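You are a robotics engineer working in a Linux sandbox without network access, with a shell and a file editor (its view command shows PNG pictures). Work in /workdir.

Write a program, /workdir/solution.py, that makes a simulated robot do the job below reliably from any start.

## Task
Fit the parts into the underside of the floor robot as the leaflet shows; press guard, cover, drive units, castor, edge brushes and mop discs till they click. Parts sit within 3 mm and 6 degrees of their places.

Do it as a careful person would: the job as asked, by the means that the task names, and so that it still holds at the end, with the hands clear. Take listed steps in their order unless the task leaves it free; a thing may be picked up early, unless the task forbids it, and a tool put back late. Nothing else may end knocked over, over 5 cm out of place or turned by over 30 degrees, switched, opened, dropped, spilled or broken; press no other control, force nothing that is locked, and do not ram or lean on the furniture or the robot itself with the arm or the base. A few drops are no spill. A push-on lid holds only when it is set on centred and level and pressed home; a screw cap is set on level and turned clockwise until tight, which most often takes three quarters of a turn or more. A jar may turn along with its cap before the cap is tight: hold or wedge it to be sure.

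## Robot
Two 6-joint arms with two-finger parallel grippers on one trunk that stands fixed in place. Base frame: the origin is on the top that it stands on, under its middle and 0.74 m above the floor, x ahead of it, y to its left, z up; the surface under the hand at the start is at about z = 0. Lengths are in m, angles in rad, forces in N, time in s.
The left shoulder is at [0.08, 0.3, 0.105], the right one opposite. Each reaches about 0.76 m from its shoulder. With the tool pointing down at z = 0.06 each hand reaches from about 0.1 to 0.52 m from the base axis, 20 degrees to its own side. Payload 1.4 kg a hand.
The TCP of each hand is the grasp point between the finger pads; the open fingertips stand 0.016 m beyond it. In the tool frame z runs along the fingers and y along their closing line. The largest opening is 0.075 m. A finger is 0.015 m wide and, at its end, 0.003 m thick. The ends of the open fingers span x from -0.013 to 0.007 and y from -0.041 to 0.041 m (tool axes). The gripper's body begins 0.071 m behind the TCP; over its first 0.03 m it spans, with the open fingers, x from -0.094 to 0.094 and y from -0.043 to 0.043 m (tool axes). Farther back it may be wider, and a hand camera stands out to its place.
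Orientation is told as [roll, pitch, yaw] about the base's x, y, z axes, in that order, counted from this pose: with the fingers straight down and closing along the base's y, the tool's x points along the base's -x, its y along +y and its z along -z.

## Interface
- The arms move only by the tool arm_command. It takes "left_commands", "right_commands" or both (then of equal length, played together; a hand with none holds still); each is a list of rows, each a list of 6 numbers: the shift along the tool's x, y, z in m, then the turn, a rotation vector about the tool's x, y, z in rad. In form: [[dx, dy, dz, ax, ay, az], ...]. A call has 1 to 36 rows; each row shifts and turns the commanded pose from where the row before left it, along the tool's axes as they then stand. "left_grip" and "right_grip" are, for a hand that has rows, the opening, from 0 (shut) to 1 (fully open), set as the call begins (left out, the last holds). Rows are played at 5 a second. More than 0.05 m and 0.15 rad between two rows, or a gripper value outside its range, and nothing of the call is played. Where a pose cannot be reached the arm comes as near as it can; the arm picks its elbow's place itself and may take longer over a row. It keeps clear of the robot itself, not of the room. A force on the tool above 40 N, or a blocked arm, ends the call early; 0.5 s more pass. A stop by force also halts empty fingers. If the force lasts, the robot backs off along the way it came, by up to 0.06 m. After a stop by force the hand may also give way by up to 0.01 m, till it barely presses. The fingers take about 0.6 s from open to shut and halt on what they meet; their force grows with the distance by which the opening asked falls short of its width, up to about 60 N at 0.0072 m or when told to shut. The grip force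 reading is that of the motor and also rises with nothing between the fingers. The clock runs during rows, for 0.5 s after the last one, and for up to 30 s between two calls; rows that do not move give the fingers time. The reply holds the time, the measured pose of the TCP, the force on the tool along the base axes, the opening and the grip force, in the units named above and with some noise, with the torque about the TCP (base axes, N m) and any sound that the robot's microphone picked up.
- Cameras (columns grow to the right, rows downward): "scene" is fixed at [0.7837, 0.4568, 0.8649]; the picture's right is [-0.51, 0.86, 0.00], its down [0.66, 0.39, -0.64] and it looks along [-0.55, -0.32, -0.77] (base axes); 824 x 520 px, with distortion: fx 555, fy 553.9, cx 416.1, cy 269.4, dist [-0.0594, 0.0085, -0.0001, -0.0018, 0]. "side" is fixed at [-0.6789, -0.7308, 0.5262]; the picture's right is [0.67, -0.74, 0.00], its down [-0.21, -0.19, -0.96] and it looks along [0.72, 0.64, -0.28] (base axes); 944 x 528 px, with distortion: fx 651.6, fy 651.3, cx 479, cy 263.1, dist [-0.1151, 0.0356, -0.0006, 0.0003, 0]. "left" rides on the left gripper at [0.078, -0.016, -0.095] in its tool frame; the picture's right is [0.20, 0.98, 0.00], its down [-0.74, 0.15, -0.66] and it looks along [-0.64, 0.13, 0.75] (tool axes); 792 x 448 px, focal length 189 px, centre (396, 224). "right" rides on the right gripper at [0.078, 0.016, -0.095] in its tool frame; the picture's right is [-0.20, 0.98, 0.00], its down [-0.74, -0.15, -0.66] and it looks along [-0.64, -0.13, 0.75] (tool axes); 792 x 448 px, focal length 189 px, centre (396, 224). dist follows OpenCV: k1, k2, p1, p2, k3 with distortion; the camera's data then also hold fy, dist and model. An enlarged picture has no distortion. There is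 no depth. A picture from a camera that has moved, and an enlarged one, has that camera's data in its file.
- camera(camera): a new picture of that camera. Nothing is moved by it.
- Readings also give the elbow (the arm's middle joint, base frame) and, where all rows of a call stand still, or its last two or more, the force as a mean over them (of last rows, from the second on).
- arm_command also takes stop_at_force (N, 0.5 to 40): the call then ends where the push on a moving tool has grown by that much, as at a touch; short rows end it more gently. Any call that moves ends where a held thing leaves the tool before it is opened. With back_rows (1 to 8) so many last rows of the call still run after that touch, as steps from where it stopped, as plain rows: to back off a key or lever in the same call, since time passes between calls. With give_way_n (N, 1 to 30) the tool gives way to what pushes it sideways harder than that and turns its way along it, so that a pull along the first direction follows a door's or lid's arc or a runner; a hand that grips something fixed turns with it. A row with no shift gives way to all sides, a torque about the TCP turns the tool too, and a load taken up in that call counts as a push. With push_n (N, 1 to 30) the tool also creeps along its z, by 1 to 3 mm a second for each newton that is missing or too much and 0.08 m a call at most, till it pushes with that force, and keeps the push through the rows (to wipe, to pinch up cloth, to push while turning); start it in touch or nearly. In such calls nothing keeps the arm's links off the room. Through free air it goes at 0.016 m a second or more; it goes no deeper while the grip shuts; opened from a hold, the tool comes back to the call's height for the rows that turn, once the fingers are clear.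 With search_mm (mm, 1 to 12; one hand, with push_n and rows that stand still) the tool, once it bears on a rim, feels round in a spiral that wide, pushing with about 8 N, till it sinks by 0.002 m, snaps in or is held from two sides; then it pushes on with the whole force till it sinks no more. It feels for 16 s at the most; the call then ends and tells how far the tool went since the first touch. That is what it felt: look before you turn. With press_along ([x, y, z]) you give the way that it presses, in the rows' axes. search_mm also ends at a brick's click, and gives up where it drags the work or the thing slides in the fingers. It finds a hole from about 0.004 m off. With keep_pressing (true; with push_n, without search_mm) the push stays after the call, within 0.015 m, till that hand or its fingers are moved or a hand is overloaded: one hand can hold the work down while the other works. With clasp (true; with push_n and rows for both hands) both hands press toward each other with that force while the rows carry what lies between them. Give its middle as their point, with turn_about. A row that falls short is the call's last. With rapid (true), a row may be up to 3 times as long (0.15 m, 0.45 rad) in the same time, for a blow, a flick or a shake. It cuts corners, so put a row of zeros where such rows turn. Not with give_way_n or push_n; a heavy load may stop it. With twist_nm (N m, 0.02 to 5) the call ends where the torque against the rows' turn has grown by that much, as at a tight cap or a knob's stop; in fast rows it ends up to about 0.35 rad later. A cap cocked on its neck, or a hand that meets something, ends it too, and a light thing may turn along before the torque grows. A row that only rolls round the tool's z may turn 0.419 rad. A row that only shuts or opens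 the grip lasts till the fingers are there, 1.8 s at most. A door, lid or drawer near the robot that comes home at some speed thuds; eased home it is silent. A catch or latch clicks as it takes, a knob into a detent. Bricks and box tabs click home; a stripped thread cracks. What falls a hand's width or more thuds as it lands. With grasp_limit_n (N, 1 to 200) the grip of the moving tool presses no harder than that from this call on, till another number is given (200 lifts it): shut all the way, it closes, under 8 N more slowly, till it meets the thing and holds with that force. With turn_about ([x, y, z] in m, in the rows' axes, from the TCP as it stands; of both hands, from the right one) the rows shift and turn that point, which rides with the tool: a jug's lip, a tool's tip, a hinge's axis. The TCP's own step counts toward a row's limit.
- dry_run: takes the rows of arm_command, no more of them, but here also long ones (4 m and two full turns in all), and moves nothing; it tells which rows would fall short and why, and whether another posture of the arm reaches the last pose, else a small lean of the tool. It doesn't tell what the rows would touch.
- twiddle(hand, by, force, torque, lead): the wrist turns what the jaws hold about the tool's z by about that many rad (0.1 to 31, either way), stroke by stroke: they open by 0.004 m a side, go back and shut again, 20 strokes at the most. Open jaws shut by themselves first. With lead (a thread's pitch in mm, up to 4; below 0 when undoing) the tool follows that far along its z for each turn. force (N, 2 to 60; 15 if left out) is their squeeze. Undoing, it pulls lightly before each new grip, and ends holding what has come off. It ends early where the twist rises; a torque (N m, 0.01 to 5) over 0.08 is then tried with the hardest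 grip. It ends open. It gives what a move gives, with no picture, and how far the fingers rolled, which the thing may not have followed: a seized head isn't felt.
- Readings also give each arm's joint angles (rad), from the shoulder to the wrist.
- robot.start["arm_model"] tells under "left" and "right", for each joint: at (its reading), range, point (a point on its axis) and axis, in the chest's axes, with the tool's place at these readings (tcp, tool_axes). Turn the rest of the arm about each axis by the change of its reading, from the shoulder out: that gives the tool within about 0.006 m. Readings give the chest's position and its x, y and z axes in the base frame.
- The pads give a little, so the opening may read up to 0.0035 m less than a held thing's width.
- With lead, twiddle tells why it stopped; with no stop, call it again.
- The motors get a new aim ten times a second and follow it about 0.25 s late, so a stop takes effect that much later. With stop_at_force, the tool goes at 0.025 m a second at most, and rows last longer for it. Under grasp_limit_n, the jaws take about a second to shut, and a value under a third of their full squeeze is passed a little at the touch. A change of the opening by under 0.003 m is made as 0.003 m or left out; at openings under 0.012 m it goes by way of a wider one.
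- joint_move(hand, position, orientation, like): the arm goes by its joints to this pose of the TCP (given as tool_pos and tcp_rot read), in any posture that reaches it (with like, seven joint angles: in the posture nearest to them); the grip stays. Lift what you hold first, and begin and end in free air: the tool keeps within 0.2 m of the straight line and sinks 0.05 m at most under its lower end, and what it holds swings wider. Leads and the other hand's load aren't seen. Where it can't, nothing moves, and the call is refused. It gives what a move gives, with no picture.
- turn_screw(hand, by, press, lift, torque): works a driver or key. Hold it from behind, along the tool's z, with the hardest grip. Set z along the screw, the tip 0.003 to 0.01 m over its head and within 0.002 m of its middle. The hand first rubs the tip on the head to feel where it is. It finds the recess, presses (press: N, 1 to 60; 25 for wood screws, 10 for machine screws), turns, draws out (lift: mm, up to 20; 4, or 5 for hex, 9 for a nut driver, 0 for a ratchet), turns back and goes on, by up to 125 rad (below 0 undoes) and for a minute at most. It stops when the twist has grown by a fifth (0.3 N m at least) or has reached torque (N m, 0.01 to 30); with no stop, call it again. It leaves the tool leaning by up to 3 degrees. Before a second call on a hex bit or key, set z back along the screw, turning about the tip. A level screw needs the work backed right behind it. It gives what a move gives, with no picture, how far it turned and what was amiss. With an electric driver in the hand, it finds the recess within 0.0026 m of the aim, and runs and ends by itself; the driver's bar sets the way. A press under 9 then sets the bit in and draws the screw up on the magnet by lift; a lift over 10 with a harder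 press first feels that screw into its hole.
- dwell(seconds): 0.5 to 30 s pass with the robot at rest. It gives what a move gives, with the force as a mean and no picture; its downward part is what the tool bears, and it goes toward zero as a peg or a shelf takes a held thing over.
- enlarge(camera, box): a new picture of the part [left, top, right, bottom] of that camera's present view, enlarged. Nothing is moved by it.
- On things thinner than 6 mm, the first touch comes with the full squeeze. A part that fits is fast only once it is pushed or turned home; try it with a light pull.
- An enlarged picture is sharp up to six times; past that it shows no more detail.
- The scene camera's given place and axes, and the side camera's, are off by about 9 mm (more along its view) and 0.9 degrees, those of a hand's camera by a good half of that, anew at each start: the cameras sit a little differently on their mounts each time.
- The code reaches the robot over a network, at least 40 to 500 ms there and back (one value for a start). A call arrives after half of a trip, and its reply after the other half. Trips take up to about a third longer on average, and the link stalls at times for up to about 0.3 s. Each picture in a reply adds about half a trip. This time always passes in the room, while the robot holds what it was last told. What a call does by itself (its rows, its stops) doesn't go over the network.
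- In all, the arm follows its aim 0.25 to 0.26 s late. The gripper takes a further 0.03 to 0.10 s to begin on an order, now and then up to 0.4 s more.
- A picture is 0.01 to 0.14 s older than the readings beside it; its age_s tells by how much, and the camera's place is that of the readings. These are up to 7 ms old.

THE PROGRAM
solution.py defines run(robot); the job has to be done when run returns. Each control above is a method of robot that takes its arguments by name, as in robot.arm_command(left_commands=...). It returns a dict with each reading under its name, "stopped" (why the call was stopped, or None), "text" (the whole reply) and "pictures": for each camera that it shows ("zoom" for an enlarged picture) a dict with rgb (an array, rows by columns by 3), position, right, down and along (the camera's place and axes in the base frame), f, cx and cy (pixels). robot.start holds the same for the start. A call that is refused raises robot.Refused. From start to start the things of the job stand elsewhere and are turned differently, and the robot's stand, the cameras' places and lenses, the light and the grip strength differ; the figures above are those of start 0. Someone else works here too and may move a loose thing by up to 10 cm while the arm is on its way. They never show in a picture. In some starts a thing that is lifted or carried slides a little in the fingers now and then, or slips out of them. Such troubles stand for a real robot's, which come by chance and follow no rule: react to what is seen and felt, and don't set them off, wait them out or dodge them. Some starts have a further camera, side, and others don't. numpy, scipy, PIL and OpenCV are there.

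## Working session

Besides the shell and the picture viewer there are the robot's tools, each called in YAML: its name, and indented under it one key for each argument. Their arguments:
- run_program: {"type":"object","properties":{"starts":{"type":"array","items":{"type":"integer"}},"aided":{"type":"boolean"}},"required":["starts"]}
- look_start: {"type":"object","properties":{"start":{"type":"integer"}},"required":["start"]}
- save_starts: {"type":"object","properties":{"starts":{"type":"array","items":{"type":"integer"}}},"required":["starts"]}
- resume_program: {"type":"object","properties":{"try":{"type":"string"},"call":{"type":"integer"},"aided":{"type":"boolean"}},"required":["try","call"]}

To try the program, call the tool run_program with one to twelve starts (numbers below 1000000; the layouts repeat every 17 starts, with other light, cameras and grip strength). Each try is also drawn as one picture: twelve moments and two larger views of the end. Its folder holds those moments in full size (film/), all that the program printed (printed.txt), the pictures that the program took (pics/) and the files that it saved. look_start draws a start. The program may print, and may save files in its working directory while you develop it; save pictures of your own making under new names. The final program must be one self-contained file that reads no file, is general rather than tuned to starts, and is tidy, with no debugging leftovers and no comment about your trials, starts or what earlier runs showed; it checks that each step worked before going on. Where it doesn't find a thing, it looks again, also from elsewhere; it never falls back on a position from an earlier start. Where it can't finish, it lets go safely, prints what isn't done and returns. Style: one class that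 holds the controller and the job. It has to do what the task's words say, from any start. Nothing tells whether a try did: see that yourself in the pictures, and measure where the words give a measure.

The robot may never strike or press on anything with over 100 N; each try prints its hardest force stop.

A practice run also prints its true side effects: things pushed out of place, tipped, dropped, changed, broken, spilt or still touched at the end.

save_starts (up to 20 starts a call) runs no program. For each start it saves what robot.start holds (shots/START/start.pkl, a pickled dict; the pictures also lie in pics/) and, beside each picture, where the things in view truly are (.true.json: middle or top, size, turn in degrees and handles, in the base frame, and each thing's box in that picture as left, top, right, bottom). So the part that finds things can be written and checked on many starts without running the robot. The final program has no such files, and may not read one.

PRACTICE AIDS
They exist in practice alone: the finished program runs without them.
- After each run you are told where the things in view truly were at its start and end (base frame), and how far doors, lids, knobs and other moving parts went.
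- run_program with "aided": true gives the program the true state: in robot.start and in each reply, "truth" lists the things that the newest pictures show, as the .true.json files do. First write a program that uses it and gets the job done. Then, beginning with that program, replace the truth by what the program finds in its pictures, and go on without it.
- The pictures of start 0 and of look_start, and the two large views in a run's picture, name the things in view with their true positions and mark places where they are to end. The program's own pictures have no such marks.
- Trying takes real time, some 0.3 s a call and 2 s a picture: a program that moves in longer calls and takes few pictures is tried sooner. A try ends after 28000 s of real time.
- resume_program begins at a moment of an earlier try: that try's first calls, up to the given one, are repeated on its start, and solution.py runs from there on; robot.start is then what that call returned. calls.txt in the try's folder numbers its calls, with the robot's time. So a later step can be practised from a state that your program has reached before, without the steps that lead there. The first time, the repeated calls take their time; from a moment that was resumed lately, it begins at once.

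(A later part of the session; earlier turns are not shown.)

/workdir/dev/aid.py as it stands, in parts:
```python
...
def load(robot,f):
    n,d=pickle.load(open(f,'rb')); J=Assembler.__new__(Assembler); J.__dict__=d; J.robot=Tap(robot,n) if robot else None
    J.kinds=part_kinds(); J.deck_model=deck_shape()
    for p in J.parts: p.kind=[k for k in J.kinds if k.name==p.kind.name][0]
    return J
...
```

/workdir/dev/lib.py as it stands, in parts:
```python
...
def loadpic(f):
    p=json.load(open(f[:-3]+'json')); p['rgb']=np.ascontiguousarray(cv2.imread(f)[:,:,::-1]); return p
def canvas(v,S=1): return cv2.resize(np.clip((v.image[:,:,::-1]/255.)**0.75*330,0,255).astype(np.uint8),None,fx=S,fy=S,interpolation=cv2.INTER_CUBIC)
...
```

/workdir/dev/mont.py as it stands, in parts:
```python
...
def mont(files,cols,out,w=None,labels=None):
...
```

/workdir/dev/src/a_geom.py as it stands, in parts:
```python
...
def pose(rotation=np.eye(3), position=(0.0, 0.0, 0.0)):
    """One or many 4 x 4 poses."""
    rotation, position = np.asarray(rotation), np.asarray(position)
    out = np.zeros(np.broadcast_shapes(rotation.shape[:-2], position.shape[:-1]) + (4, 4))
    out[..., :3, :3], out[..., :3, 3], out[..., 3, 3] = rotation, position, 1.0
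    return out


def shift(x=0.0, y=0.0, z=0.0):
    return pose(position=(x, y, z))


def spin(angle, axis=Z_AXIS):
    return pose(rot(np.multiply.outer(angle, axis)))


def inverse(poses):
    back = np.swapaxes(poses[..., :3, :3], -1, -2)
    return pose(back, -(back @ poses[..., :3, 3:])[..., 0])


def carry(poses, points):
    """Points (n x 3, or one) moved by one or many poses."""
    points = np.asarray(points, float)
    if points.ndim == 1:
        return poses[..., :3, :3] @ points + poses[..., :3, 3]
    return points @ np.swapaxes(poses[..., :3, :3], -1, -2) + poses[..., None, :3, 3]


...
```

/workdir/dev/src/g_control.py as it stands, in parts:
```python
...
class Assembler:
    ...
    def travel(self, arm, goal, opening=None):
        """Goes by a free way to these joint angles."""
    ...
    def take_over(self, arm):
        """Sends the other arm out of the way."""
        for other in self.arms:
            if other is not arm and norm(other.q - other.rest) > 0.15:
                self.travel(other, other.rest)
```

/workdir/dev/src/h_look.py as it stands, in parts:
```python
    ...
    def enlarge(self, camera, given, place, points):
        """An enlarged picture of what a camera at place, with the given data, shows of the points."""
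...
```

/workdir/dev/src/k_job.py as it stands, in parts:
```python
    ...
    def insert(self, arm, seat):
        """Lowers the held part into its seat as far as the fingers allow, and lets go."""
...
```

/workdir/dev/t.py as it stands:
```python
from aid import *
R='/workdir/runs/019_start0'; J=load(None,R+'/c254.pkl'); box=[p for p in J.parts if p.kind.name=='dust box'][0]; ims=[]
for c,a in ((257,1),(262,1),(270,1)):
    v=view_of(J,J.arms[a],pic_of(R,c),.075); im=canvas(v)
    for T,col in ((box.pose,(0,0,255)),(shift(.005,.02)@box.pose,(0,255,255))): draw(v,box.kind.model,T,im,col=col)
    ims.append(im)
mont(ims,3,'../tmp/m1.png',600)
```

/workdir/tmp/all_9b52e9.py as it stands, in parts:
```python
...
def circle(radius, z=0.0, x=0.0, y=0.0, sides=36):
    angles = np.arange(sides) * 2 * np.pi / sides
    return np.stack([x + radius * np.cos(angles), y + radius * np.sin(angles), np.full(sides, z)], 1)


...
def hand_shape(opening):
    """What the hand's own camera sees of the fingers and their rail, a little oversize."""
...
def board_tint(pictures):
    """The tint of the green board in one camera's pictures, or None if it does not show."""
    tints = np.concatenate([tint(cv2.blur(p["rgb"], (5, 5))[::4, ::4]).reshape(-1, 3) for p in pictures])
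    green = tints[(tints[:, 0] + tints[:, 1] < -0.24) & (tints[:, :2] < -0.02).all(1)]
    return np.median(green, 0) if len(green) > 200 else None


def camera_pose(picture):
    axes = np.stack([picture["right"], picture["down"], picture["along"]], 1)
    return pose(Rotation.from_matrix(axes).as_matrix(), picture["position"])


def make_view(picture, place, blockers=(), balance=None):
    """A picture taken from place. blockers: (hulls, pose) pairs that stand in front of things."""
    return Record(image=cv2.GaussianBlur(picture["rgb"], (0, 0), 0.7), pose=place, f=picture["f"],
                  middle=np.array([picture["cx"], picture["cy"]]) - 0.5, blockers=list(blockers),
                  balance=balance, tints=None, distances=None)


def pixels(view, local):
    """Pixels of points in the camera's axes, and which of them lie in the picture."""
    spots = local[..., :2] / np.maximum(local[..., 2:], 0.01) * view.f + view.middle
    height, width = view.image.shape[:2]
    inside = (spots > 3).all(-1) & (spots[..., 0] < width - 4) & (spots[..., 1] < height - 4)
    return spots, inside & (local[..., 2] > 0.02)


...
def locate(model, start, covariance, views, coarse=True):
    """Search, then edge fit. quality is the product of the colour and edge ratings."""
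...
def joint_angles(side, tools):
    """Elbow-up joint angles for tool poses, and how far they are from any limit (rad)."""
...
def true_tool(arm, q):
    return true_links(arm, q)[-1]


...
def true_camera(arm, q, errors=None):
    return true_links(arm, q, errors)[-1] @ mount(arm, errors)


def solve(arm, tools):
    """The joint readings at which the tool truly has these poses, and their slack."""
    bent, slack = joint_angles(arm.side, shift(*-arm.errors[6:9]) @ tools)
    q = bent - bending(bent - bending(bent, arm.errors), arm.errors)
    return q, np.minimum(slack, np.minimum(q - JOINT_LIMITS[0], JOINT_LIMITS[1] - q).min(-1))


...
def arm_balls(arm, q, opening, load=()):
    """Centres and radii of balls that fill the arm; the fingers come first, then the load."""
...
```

```bash
cd /workdir/dev; cat >> aid.py <<'E'
def view_of(J,arm,f,opening=None):
    p=loadpic(f); q=joint_angles(arm.side,camera_pose(p)@inverse(arm.given_mount))[0]
    v=make_view(p,true_camera(arm,q),[(hand_shape(arm.opening if opening is None else opening).hulls,true_tool(arm,q))],arm.balance); v.q=q; return v
def pic_of(run,call):
    fs=sorted(glob.glob(run+'/pics/*_zoom.png'),key=lambda f:int(os.path.basename(f).split('_')[0]))
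    calls=[int(l.split()[0]) for l in open(run+'/log.txt') if l.split()[1:2]==['enlarge']]
    return fs[calls.index(call)-len(calls)]
E
python3 t.py
```

```text
(no output)
```

View /workdir/tmp/m1.png

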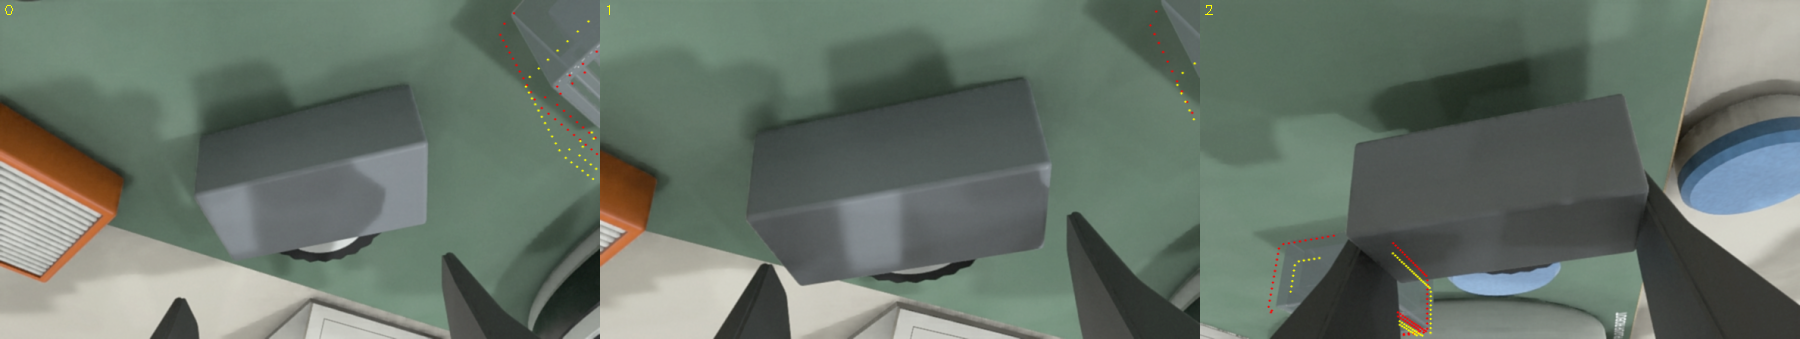

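```bash
cd /workdir; cat > solution.py <<'E'
import sys; sys.path.insert(0,'/workdir/dev')
from aid import *
def run(robot):
    J=load(robot,'/workdir/runs/018_start0/prep.pkl'); a=J.arms[0]; J.take_over(a); ims=[]
    g=J.given['scene']; place=camera_pose(g)
    v=make_view(J.enlarge('scene',g,place,carry(J.deck,circle(.2))),place,balance=board_tint([g]))
    f=locate(J.deck_model,J.deck,np.diag([.012]*3+[.02]*3)**2,[v]); cam=J.deck@inverse(f.pose)@place
    for yaw,lean in((0,0),(1.0,0.5),(2.0,0),(-1.0,0)):
        T=shift(.36,.22,.17)@spin(yaw)@pose(TOOL_DOWN)@spin(lean,Y_AXIS); J.travel(a,solve(a,T)[0]); c,r=arm_balls(a,a.q,a.opening)
        v=make_view(J.enlarge('scene',g,cam,c[:-7]+np.sign(c[:-7]-c[:-7].mean(0))*.035),cam); im=canvas(v)
        l=carry(inverse(cam),c); u=pixels(v,l)[0]
        for p,rr,z in zip(u,r,l[:,2]):
            if rr>.005: cv2.circle(im,tuple(p.astype(int)),int(rr*v.f/z),(0,255,0),1)
        ims.append(im)
    mont(ims,2,'/workdir/tmp/m1.png',800)
E
```

```text
(no output)
```

resume_program:
  try: "018_start0"
  call: 56

```text
start 0: the program ran to its end; ended at 205 s after 11 calls; force stops 0; side effects: none; picture: runs/020_start0/film.png
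truly, at the start (base frame, m): floor robot middle [0.343, 0.17, 0.049], turned -90.0 degrees; brush roller middle [0.455, 0.416, 0.028], turned 101.0 degrees; battery pack middle [0.292, 0.421, 0.028], turned 178.0 degrees; dust box middle [0.33, -0.04, 0.029], turned -90.0 degrees; filter cassette middle [0.485, -0.18, 0.022], turned -17.0 degrees; roller guard middle [0.375, 0.44, 0.019], turned -90.0 degrees; battery cover middle [0.195, 0.39, 0.018], turned 149.0 degrees; drive unit middle [0.435, -0.02, 0.039], turned -90.0 degrees; edge brush middle [0.287, 0.5, 0.023], turned -90.0 degrees; mop disc middle [0.144, -0.072, 0.011], turned -118.0 degrees; drive unit middle [0.427, -0.09, 0.026], turned 44.0 degrees; edge brush middle [0.207, 0.534, 0.023], turned -81.0 degrees; mop disc middle [0.256, -0.038, 0.023], turned -6.0 degrees; ball castor middle [0.382, -0.191, 0.026], turned -141.0 degrees; floor robot board middle [0.335, 0.17, 0.006], turned -90.0 degrees; floor robot leaflet middle [0.612, 0.173, 0.133], turned -91.0 degrees
truly, at the end (base frame, m): floor robot middle [0.343, 0.17, 0.049], turned -90.0 degrees; brush roller middle [0.455, 0.416, 0.028], turned 101.0 degrees; battery pack middle [0.292, 0.421, 0.028], turned 178.0 degrees; dust box middle [0.33, -0.04, 0.029], turned -90.0 degrees; filter cassette middle [0.485, -0.18, 0.022], turned -17.0 degrees; roller guard middle [0.375, 0.44, 0.019], turned -90.0 degrees; battery cover middle [0.195, 0.39, 0.018], turned 149.0 degrees; drive unit middle [0.435, -0.02, 0.039], turned -90.0 degrees; edge brush middle [0.287, 0.5, 0.023], turned -90.0 degrees; mop disc middle [0.144, -0.072, 0.011], turned -118.0 degrees; drive unit middle [0.427, -0.09, 0.026], turned 44.0 degrees; edge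 brush middle [0.207, 0.534, 0.023], turned -81.0 degrees; mop disc middle [0.256, -0.038, 0.023], turned -6.0 degrees; ball castor middle [0.382, -0.191, 0.026], turned -141.0 degrees; floor robot board middle [0.335, 0.17, 0.006], turned -90.0 degrees; floor robot leaflet middle [0.612, 0.173, 0.133], turned -91.0 degrees
```

```bash
cd /workdir; wc -l dev/src/*.py dev/*.py; cat solution.py
```

```text
   101 dev/src/a_geom.py
   144 dev/src/b_shapes.py
    93 dev/src/c_models.py
   201 dev/src/d_vision.py
   176 dev/src/e_arm.py
   113 dev/src/f_parts.py
   222 dev/src/g_control.py
   144 dev/src/h_look.py
    95 dev/src/j_plan.py
   195 dev/src/k_job.py
    71 dev/aid.py
    26 dev/ba_finger.py
    77 dev/ba_joint.py
    47 dev/ba_parts.py
    49 dev/ba_robot.py
    53 dev/ba_robot2.py
    51 dev/kin.py
    33 dev/kinerr.py
    46 dev/lib.py
    17 dev/mont.py
     7 dev/t.py
    14 dev/truth.py
    58 dev/vis0.py
  2033 total
import sys; sys.path.insert(0,'/workdir/dev')
from aid import *
def run(robot):
    J=load(robot,'/workdir/runs/018_start0/prep.pkl'); a=J.arms[0]; J.take_over(a); ims=[]
    g=J.given['scene']; place=camera_pose(g)
    v=make_view(J.enlarge('scene',g,place,carry(J.deck,circle(.2))),place,balance=board_tint([g]))
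    f=locate(J.deck_model,J.deck,np.diag([.012]*3+[.02]*3)**2,[v]); cam=J.deck@inverse(f.pose)@place
    for yaw,lean in((0,0),(1.0,0.5),(2.0,0),(-1.0,0)):
        T=shift(.36,.22,.17)@spin(yaw)@pose(TOOL_DOWN)@spin(lean,Y_AXIS); J.travel(a,solve(a,T)[0]); c,r=arm_balls(a,a.q,a.opening)
        v=make_view(J.enlarge('scene',g,cam,c[:-7]+np.sign(c[:-7]-c[:-7].mean(0))*.035),cam); im=canvas(v)
        l=carry(inverse(cam),c); u=pixels(v,l)[0]
        for p,rr,z in zip(u,r,l[:,2]):
            if rr>.005: cv2.circle(im,tuple(p.astype(int)),int(rr*v.f/z),(0,255,0),1)
        ims.append(im)
    mont(ims,2,'/workdir/tmp/m1.png',800)
```

View /workdir/tmp/m1.png

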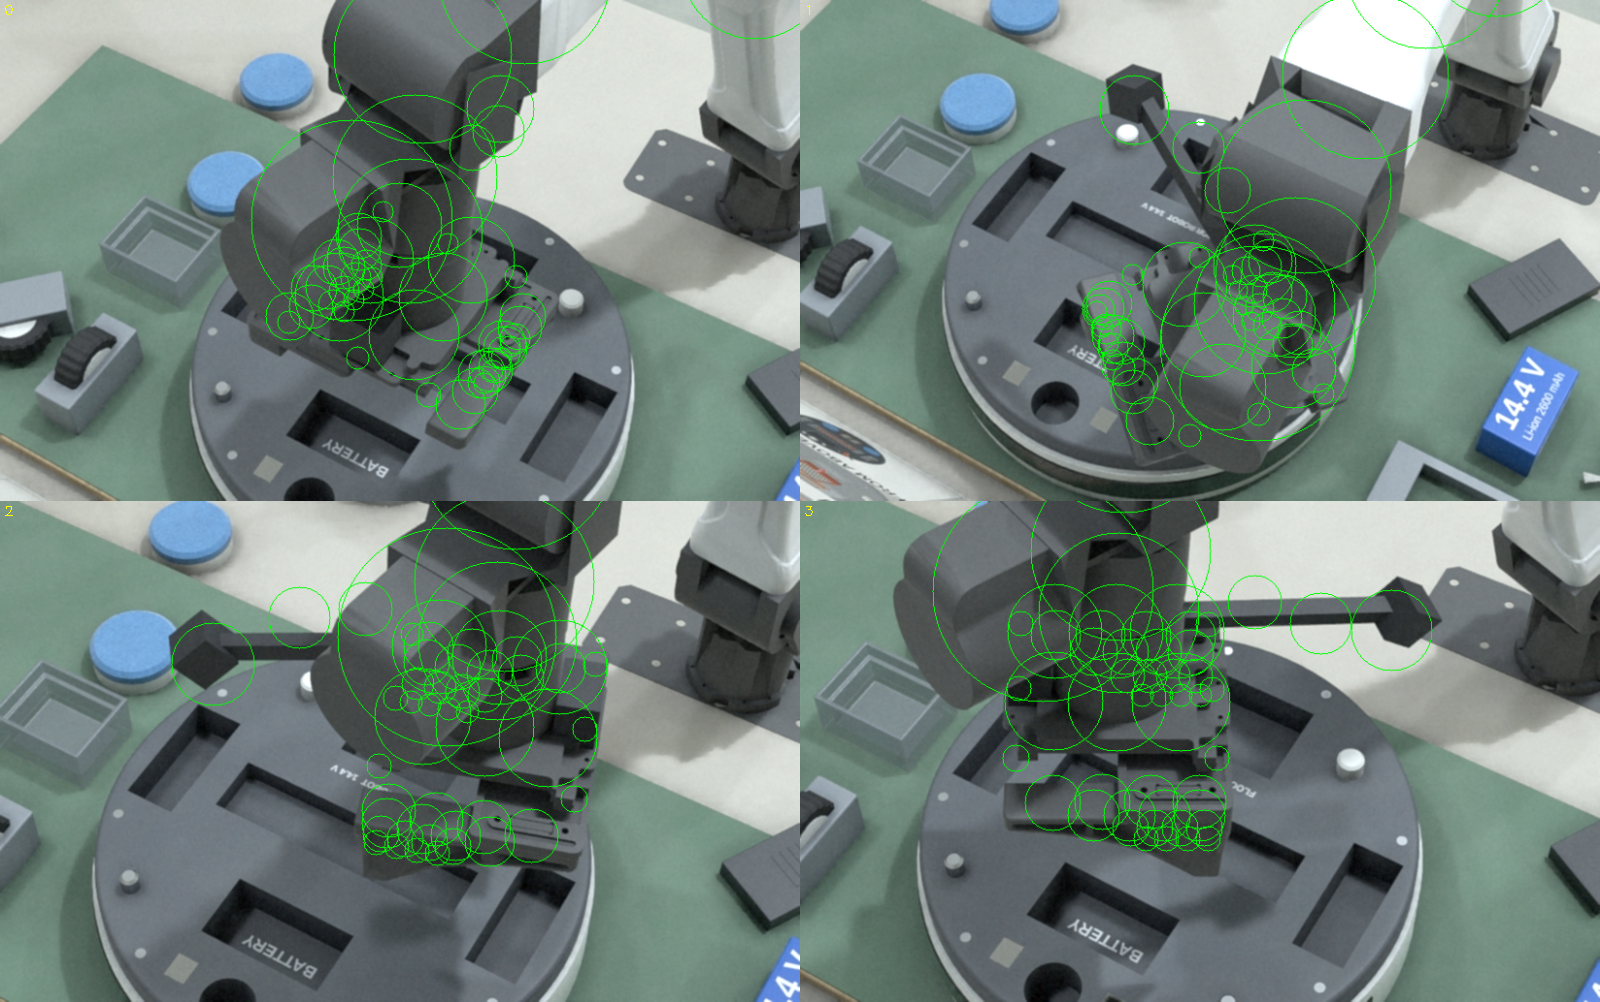

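```bash
cd /workdir/dev; cat src/a_geom.py src/b_shapes.py src/c_models.py
```

```text
"""Fits thirteen parts into the underside of a floor robot, in the order of its leaflet.

Everything is located by fitting edge models to enlarged pictures. The hand cameras are
calibrated against the fingers and the floor robot, so that each pick and each insertion
is steered by what one picture shows of both the part and its place.
"""
from contextlib import suppress
from itertools import product
from types import SimpleNamespace as Record

import cv2
import numpy as np
from scipy.optimize import least_squares
from scipy.spatial.transform import Rotation

MM = 0.001
X_AXIS, Y_AXIS, Z_AXIS = np.eye(3)
TOOL_DOWN = np.diag([-1.0, 1.0, -1.0])


# ---------------------------------------------------------------- poses

def norm(v):
    return np.sqrt(np.sum(np.square(v), axis=-1))


def unit(v):
    return v / (norm(v)[..., None] + 1e-12)


def cross(a, b):
    a, b = np.asarray(a), np.asarray(b)
    return a[..., [1, 2, 0]] * b[..., [2, 0, 1]] - a[..., [2, 0, 1]] * b[..., [1, 2, 0]]


def rot(vector):
    """Rotation matrices of one or many rotation vectors."""
    return Rotation.from_rotvec(vector).as_matrix()


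def rotvec(matrix):
    return Rotation.from_matrix(matrix).as_rotvec()


def pose(rotation=np.eye(3), position=(0.0, 0.0, 0.0)):
    """One or many 4 x 4 poses."""
    rotation, position = np.asarray(rotation), np.asarray(position)
    out = np.zeros(np.broadcast_shapes(rotation.shape[:-2], position.shape[:-1]) + (4, 4))
    out[..., :3, :3], out[..., :3, 3], out[..., 3, 3] = rotation, position, 1.0
    return out


def shift(x=0.0, y=0.0, z=0.0):
    return pose(position=(x, y, z))


def spin(angle, axis=Z_AXIS):
    return pose(rot(np.multiply.outer(angle, axis)))


def inverse(poses):
    back = np.swapaxes(poses[..., :3, :3], -1, -2)
    return pose(back, -(back @ poses[..., :3, 3:])[..., 0])


def carry(poses, points):
    """Points (n x 3, or one) moved by one or many poses."""
    points = np.asarray(points, float)
    if points.ndim == 1:
        return poses[..., :3, :3] @ points + poses[..., :3, 3]
    return points @ np.swapaxes(poses[..., :3, :3], -1, -2) + poses[..., None, :3, 3]


def nudge(poses, step, pivot=np.zeros(3)):
    """Poses shifted by step[:3] and turned by step[3:], along outer axes, about an own point."""
    step = np.asarray(step, float)
    turned = rot(step[..., 3:]) @ poses[..., :3, :3]
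    return pose(turned, carry(poses, pivot) + step[..., :3] - turned @ pivot)


def gap(start, end, pivot=np.zeros(3)):
    """The step that nudges start into end."""
    turn = rotvec(end[..., :3, :3] @ np.swapaxes(start[..., :3, :3], -1, -2))
    return np.concatenate([carry(end, pivot) - carry(start, pivot), turn], axis=-1)


def between(start, end, count):
    """So many evenly spaced poses after start, the last being end."""
    return nudge(start, np.outer(np.arange(1, count + 1) / count, gap(start, end)))


def swing(source, target):
    """The rotation vector of the shortest turn from one direction to another."""
    axis = cross(source, target)
    return unit(axis) * np.arctan2(norm(axis), np.sum(source * target, axis=-1))[..., None]


def framed(rotation, sigmas):
    """Information matrix of six standard deviations that are given along other axes."""
    axes = np.kron(np.eye(2), rotation)
    return axes @ np.diag(np.asarray(sigmas, float) ** -2) @ axes.T


# ---------------------------------------------------------------- shapes (built in mm, kept in m)

NONE, ORANGE, NAVY, SKY, GREY, SLATE, BLACK, WHITE, GREEN, BEIGE, CLEAR = range(11)


def spread(starts, ends, spacing):
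    """Evenly spaced points on segments, and the segment of each."""
    counts = np.maximum(1, np.round(norm(ends - starts) / spacing)).astype(int)
    which = np.repeat(np.arange(len(counts)), counts)
    share = np.concatenate([(np.arange(n) + 0.7) / (n + 0.4) for n in counts])
    return starts[which] + share[:, None] * (ends - starts)[which], which


def wire(corners, facing=Z_AXIS, step=0, closed=True, spacing=3.0):
    """Edges drawn on a surface. step: 1 if the inside is darker, -1 if it is lighter."""
    corners = np.asarray(corners, float)
    starts, ends = (corners, np.roll(corners, -1, 0)) if closed else (corners[:-1], corners[1:])
    points, which = spread(starts, ends, spacing)
    count = len(points)
    return dict(points=points * MM, tangents=unit(ends - starts)[which],
                normals=np.tile(facing, (count, 2, 1)), paints=np.full((count, 2), NONE),
                crease=np.ones(count, bool), bevel=np.zeros(count), step=np.full(count, step))


def patch(points, paint, facing=Z_AXIS):
    """Surface points of a known colour."""
    points = np.asarray(points, float).reshape(-1, 3)
    return dict(skin=points * MM, skin_normals=np.broadcast_to(facing, points.shape),
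                skin_paints=np.full(len(points), paint))


def solid(rings, paints, bevel=0.0, spacing=3.0, edges=True, opaque=True):
    """A convex body over rings of corners. paints: of its bottom, each band and its top."""
    rings = np.asarray(rings, float)
    levels, sides = rings.shape[:2]
    paints = np.broadcast_to(paints, levels + 1)
    ahead = np.roll(rings, -1, 1)
    bands = unit(cross(ahead[1:] - rings[:-1], rings[1:] - ahead[:-1]))
    up = unit(cross(rings[0], ahead[0]).sum(0))
    faces = np.concatenate([np.tile(-up, (1, sides, 1)), bands, np.tile(up, (1, sides, 1))])
    colours = np.repeat(paints[:, None], sides, 1)
    starts = np.concatenate([rings, rings[:-1]]).reshape(-1, 3)
    ends = np.concatenate([ahead, rings[1:]]).reshape(-1, 3)
    normals = np.stack([np.concatenate([faces[1:], np.roll(bands, 1, 1)]),
                        np.concatenate([faces[:-1], bands])], 2).reshape(-1, 2, 3)
    pairs = np.stack([np.concatenate([colours[1:], colours[1:-1]]),
                      np.concatenate([colours[:-1], colours[1:-1]])], 2).reshape(-1, 2)
    crease = (np.sum(normals[:, 0] * normals[:, 1], 1) < 0.85) | (pairs[:, 0] != pairs[:, 1])
    points, which = spread(starts, ends, spacing)
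    planes = np.concatenate([[-up], bands.reshape(-1, 3), [up]])
    through = np.concatenate([rings[:1, 0], rings[:-1].reshape(-1, 3), rings[-1:, 0]])
    piece = dict(corners=rings.reshape(-1, 3) * MM)
    if opaque:
        piece["hull"] = planes, np.sum(planes * through, 1) * MM, piece["corners"]
    if edges:
        piece.update(points=(points - bevel * normals[which].sum(1)) * MM,
                     tangents=unit(ends - starts)[which], normals=normals[which],
                     paints=pairs[which], crease=crease[which],
                     bevel=np.full(len(which), bevel * MM), step=np.zeros(len(which), int))
    hubs = np.repeat(rings.mean(1)[:, None], sides, 1)
    lower, upper = np.concatenate([hubs[:1], rings]), np.concatenate([rings, hubs[-1:]])
    shares = (0.15, 0.38, 0.62, 0.85) if sides == 4 else (0.3, 0.7)
    skin = np.stack([(1 - a) * strip + a * np.roll(strip, -1, 1)
                     for b in shares for strip in [(1 - b) * lower + b * upper]
                     for a in (shares if sides == 4 else (0.5,))])
    wide = (norm(upper - lower) > 3.0) & (colours != NONE)
    wide &= (np.arange(sides) % max(1, sides // 16) == 0)
    piece.update(skin=skin[:, wide].reshape(-1, 3) * MM,
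                 skin_normals=np.tile(faces[wide], (len(skin), 1)),
                 skin_paints=np.tile(colours[wide], len(skin)))
    return piece


def oblong(length, width, z=0.0, x=0.0, y=0.0):
    return np.array([(1, 1, 0), (-1, 1, 0), (-1, -1, 0), (1, -1, 0)]) * [length / 2, width / 2, 0] + [x, y, z]


def circle(radius, z=0.0, x=0.0, y=0.0, sides=36):
    angles = np.arange(sides) * 2 * np.pi / sides
    return np.stack([x + radius * np.cos(angles), y + radius * np.sin(angles), np.full(sides, z)], 1)


def block(length, width, low, high, paints, x=0.0, y=0.0, **options):
    return solid([oblong(length, width, z, x, y) for z in (low, high)], paints, **options)


def lathe(profile, paints, x=0.0, y=0.0, sides=36, place=np.eye(4), **options):
    """A turned body from (radius, height) pairs; place (in mm) sets its axis."""
    return solid([carry(place, circle(r, z, x, y, sides)) for r, z in profile], paints, **options)


def shape(*pieces):
    """One model out of solids, wires and patches."""
    empty = {**wire(oblong(1, 1)), **patch(np.zeros(3), NONE), "corners": np.zeros((0, 3))}
    model = Record(**{key: np.concatenate([value[:0]] + [p[key] for p in pieces if key in p])
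                      for key, value in empty.items()})
    model.hulls = [p["hull"] for p in pieces if "hull" in p]
    owners = np.where(["hull" in p for p in pieces], np.cumsum(["hull" in p for p in pieces]) - 1, -1)
    model.owners = np.repeat(owners, [len(p.get("points", ())) for p in pieces])
    cloud = np.concatenate([model.corners, model.points])
    model.low, model.high = cloud.min(0), cloud.max(0)
    model.centre = (model.low + model.high) / 2
    model.radius = norm(cloud - model.centre).max()
    return model


def hidden(points, eye, hulls, place=np.eye(4), owners=-1):
    """Which points a viewer at eye cannot see because of convex bodies that stand at place."""
    back = inverse(place)
    points, eye = carry(back, points), carry(back, eye)
    out = np.zeros(len(points), bool)
    sight = unit(eye - points)
    for number, (planes, offsets, corners) in enumerate(hulls):
        middle = corners.mean(0)
        near = norm(cross(middle - points, sight)) < norm(corners - middle).max()
        near = np.flatnonzero(near & (owners != number))
        if len(near):
            room = offsets - 0.25 * MM - points[near] @ planes.T
            rate = sight[near] @ planes.T
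            reach = room / np.where(np.abs(rate) < 1e-9, 1e-9, rate)
            enter = np.where(rate <= -1e-9, reach, 0.0).max(1)
            leave = np.where(rate > -1e-9, reach, np.inf).min(1)
            out[near] |= enter < np.minimum(leave, norm(eye - points[near]))
    return out


def outline(model, eye):
    """The model's edge points that show from eye, with the colour on either side."""
    sight = eye - model.points
    front = np.einsum("nkj,nj->nk", model.normals, sight) > 0
    rim = front[:, 0] ^ front[:, 1]
    index = np.flatnonzero(rim | (model.crease & front[:, 0]))
    rim, bisector = rim[index], unit(model.normals[index].sum(1))
    outward = unit(cross(model.tangents[index], sight[index]))
    outward *= np.sign(np.sum(outward * bisector, 1))[:, None]
    points = model.points[index] + model.bevel[index, None] * np.where(rim[:, None], outward, bisector)
    paints = np.where(front[index], model.paints[index], NONE)
    weight = np.where(~rim & (model.bevel[index] > 0), 0.3, 1.0)
    keep = ~hidden(points, eye, model.hulls, owners=model.owners[index])
    return Record(points=points[keep], tangents=model.tangents[index][keep], paints=paints[keep],
                  weight=weight[keep], step=model.step[index][keep], rim=rim[keep],
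                  outward=outward[keep], index=index[keep])


# ---------------------------------------------------------------- the things of the job

ALONG_X = spin(np.pi / 2, Y_AXIS)
DECK_HEIGHT, BOARD_HEIGHT = 74 * MM, 12 * MM
POCKETS = {"battery": [(71.65, 37.7, 0, 68)], "roller": [(148.7, 33.75, 0, -2)],
           "dust box": [(66.9, 52.95, 0, -80)], "drive unit": [(29.65, 71.6, x, -4) for x in (108, -108)]}


def deck_shape():
    """The floor robot's underside; x runs along the roller bay and y toward the castor."""
    pieces = [wire(oblong(length, width, 0, x, y), step=1)
              for pockets in POCKETS.values() for length, width, x, y in pockets]
    pieces.append(wire(circle(14.78, 0, 0, 116), step=1))
    for side in (1, -1):
        pieces += [wire(circle(2.9, 0.1, side * 127 * np.cos(a), 127 * np.sin(a), 10), step=-1)
                   for a in np.radians([64, 22, -25, -75])]
        pieces += [wire(oblong(12.15, 14.1, 0.1, side * 32, 111), step=-1),
                   lathe([(7.6, 0), (7.6, 9.7)], [NONE, WHITE, WHITE], side * 69, -82, 16),
                   lathe([(5.0, 0), (5.0, 9.4)], NONE, side * 84, 83, 10)]
    return shape(*pieces, lathe([(136.55, -18.8), (136.55, -1.05), (135.85, -0.05)],
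                                [WHITE, NONE, NONE, NONE], sides=96, spacing=9),
                 patch([circle(r, sides=24) for r in (45, 90, 115, 130)], SLATE),
                 patch(circle(152, -62, sides=48), GREEN))


def board_shape():
    return shape(wire(oblong(774, 314, 12), spacing=8),
                 patch([oblong(x, y, 12) for x in (400, 560, 750) for y in (60, 180, 295)], GREEN))


def leaflet_shape():
    """The leaning sheet; its foot runs along x and it leans toward y."""
    lean = spin(np.radians(66), X_AXIS)
    return shape(solid([carry(lean, oblong(420, 290, z, y=145)) for z in (-2, 0)], WHITE, spacing=10))


def roller_shape():
    pieces = [block(12, 32.55, 0, 21.9, GREY, x=x, bevel=1.5, spacing=2.0) for x in (67.9, -67.9)]
    pieces.append(lathe([(11.8, -62), (11.8, 62)], [NONE, ORANGE, NONE], sides=16,
                        place=shift(z=16.2) @ ALONG_X, edges=False))
    for number, half in product(range(-2, 3), (-1, 1)):
        stations = np.sort(half * np.linspace(0, 59.1, 4))
        angles = np.radians(54.6 + 60 * number - 33.8 * np.abs(stations) / 59.1)
        rings = [carry(shift(z=16.2) @ spin(-a, X_AXIS) @ ALONG_X, oblong(4.3, 3.2, x, x=-13))
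                 for x, a in zip(stations, angles)]
        pieces.append(solid(rings, BLACK if number % 2 else WHITE, spacing=10, opaque=False))
    return shape(*pieces)


def frame_shape(outer, inner, height, paint, bevel, inside=NONE):
    """A body whose top is a rim around an opening."""
    body = block(*outer, 0, height, [NONE, paint, NONE], bevel=bevel)
    rim = wire(oblong(*np.add(outer, inner) / 2, height), spacing=10)["points"] / MM
    middle = [oblong(*np.multiply(inner, share), height - 1) for share in (0.25, 0.5, 0.75)]
    return shape(body, wire(oblong(*inner, height)), patch(rim, paint),
                 *([patch(middle, inside)] if inside else []))


def drive_shape():
    axle = shift(z=29) @ ALONG_X
    hubs = [piece for side in (1, -1) for piece in (
        wire(carry(axle, circle(15.1, side * 9.1)), side * X_AXIS),
        patch([(side * 9.1, y, 38) for y in (-8, -3, 3, 8)], WHITE, side * X_AXIS),
        patch([(side * 9.1, 19 * np.sin(a), 29 + 19 * np.cos(a)) for a in np.linspace(-1.1, 1.1, 7)],
              BLACK, side * X_AXIS))]
    return shape(block(28.8, 70.7, 0, 33.8, GREY, bevel=1.3), *hubs,
                 lathe([(23.5, -9), (23.5, 9)], [NONE, BLACK, NONE], place=axle, edges=False))


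def castor_shape():
    return shape(lathe([(12.9, 0), (14.3, 1.4), (14.3, 32.9), (13.3, 33.9)], BLACK),
                 lathe([(11.5, 33.9), (10.8, 39), (8.4, 43), (4, 45.8)], WHITE))


def brush_shape():
    return shape(lathe([(12.1, 0), (12.1, 20.1), (10.05, 22.1)], ORANGE, spacing=2.0))


def mop_shape():
    return shape(lathe([(28.1, 0.5), (28.6, 11.9), (28.6, 17.9), (25.6, 20.9)], [WHITE, WHITE, SKY, SKY, SKY]))


def hand_shape(opening):
    """What the hand's own camera sees of the fingers and their rail, a little oversize."""
    def section(side, z, back, thickness):
        return oblong(6.5 - back, thickness + 2.5, z, (6.5 + back) / 2, side * (opening / MM + thickness) / 2)

    stations = [(-100, -75, 27), (-48, -64, 27), (-12, -30, 8.5), (17.5, -5, 2.5)]
    return shape(block(100, 130, -110, -60, BLACK, x=-44), *(
        solid([section(side, *station) for station in part], BLACK, edges=False)
        for side in (1, -1) for part in (stations[:3], stations[2:])))
```

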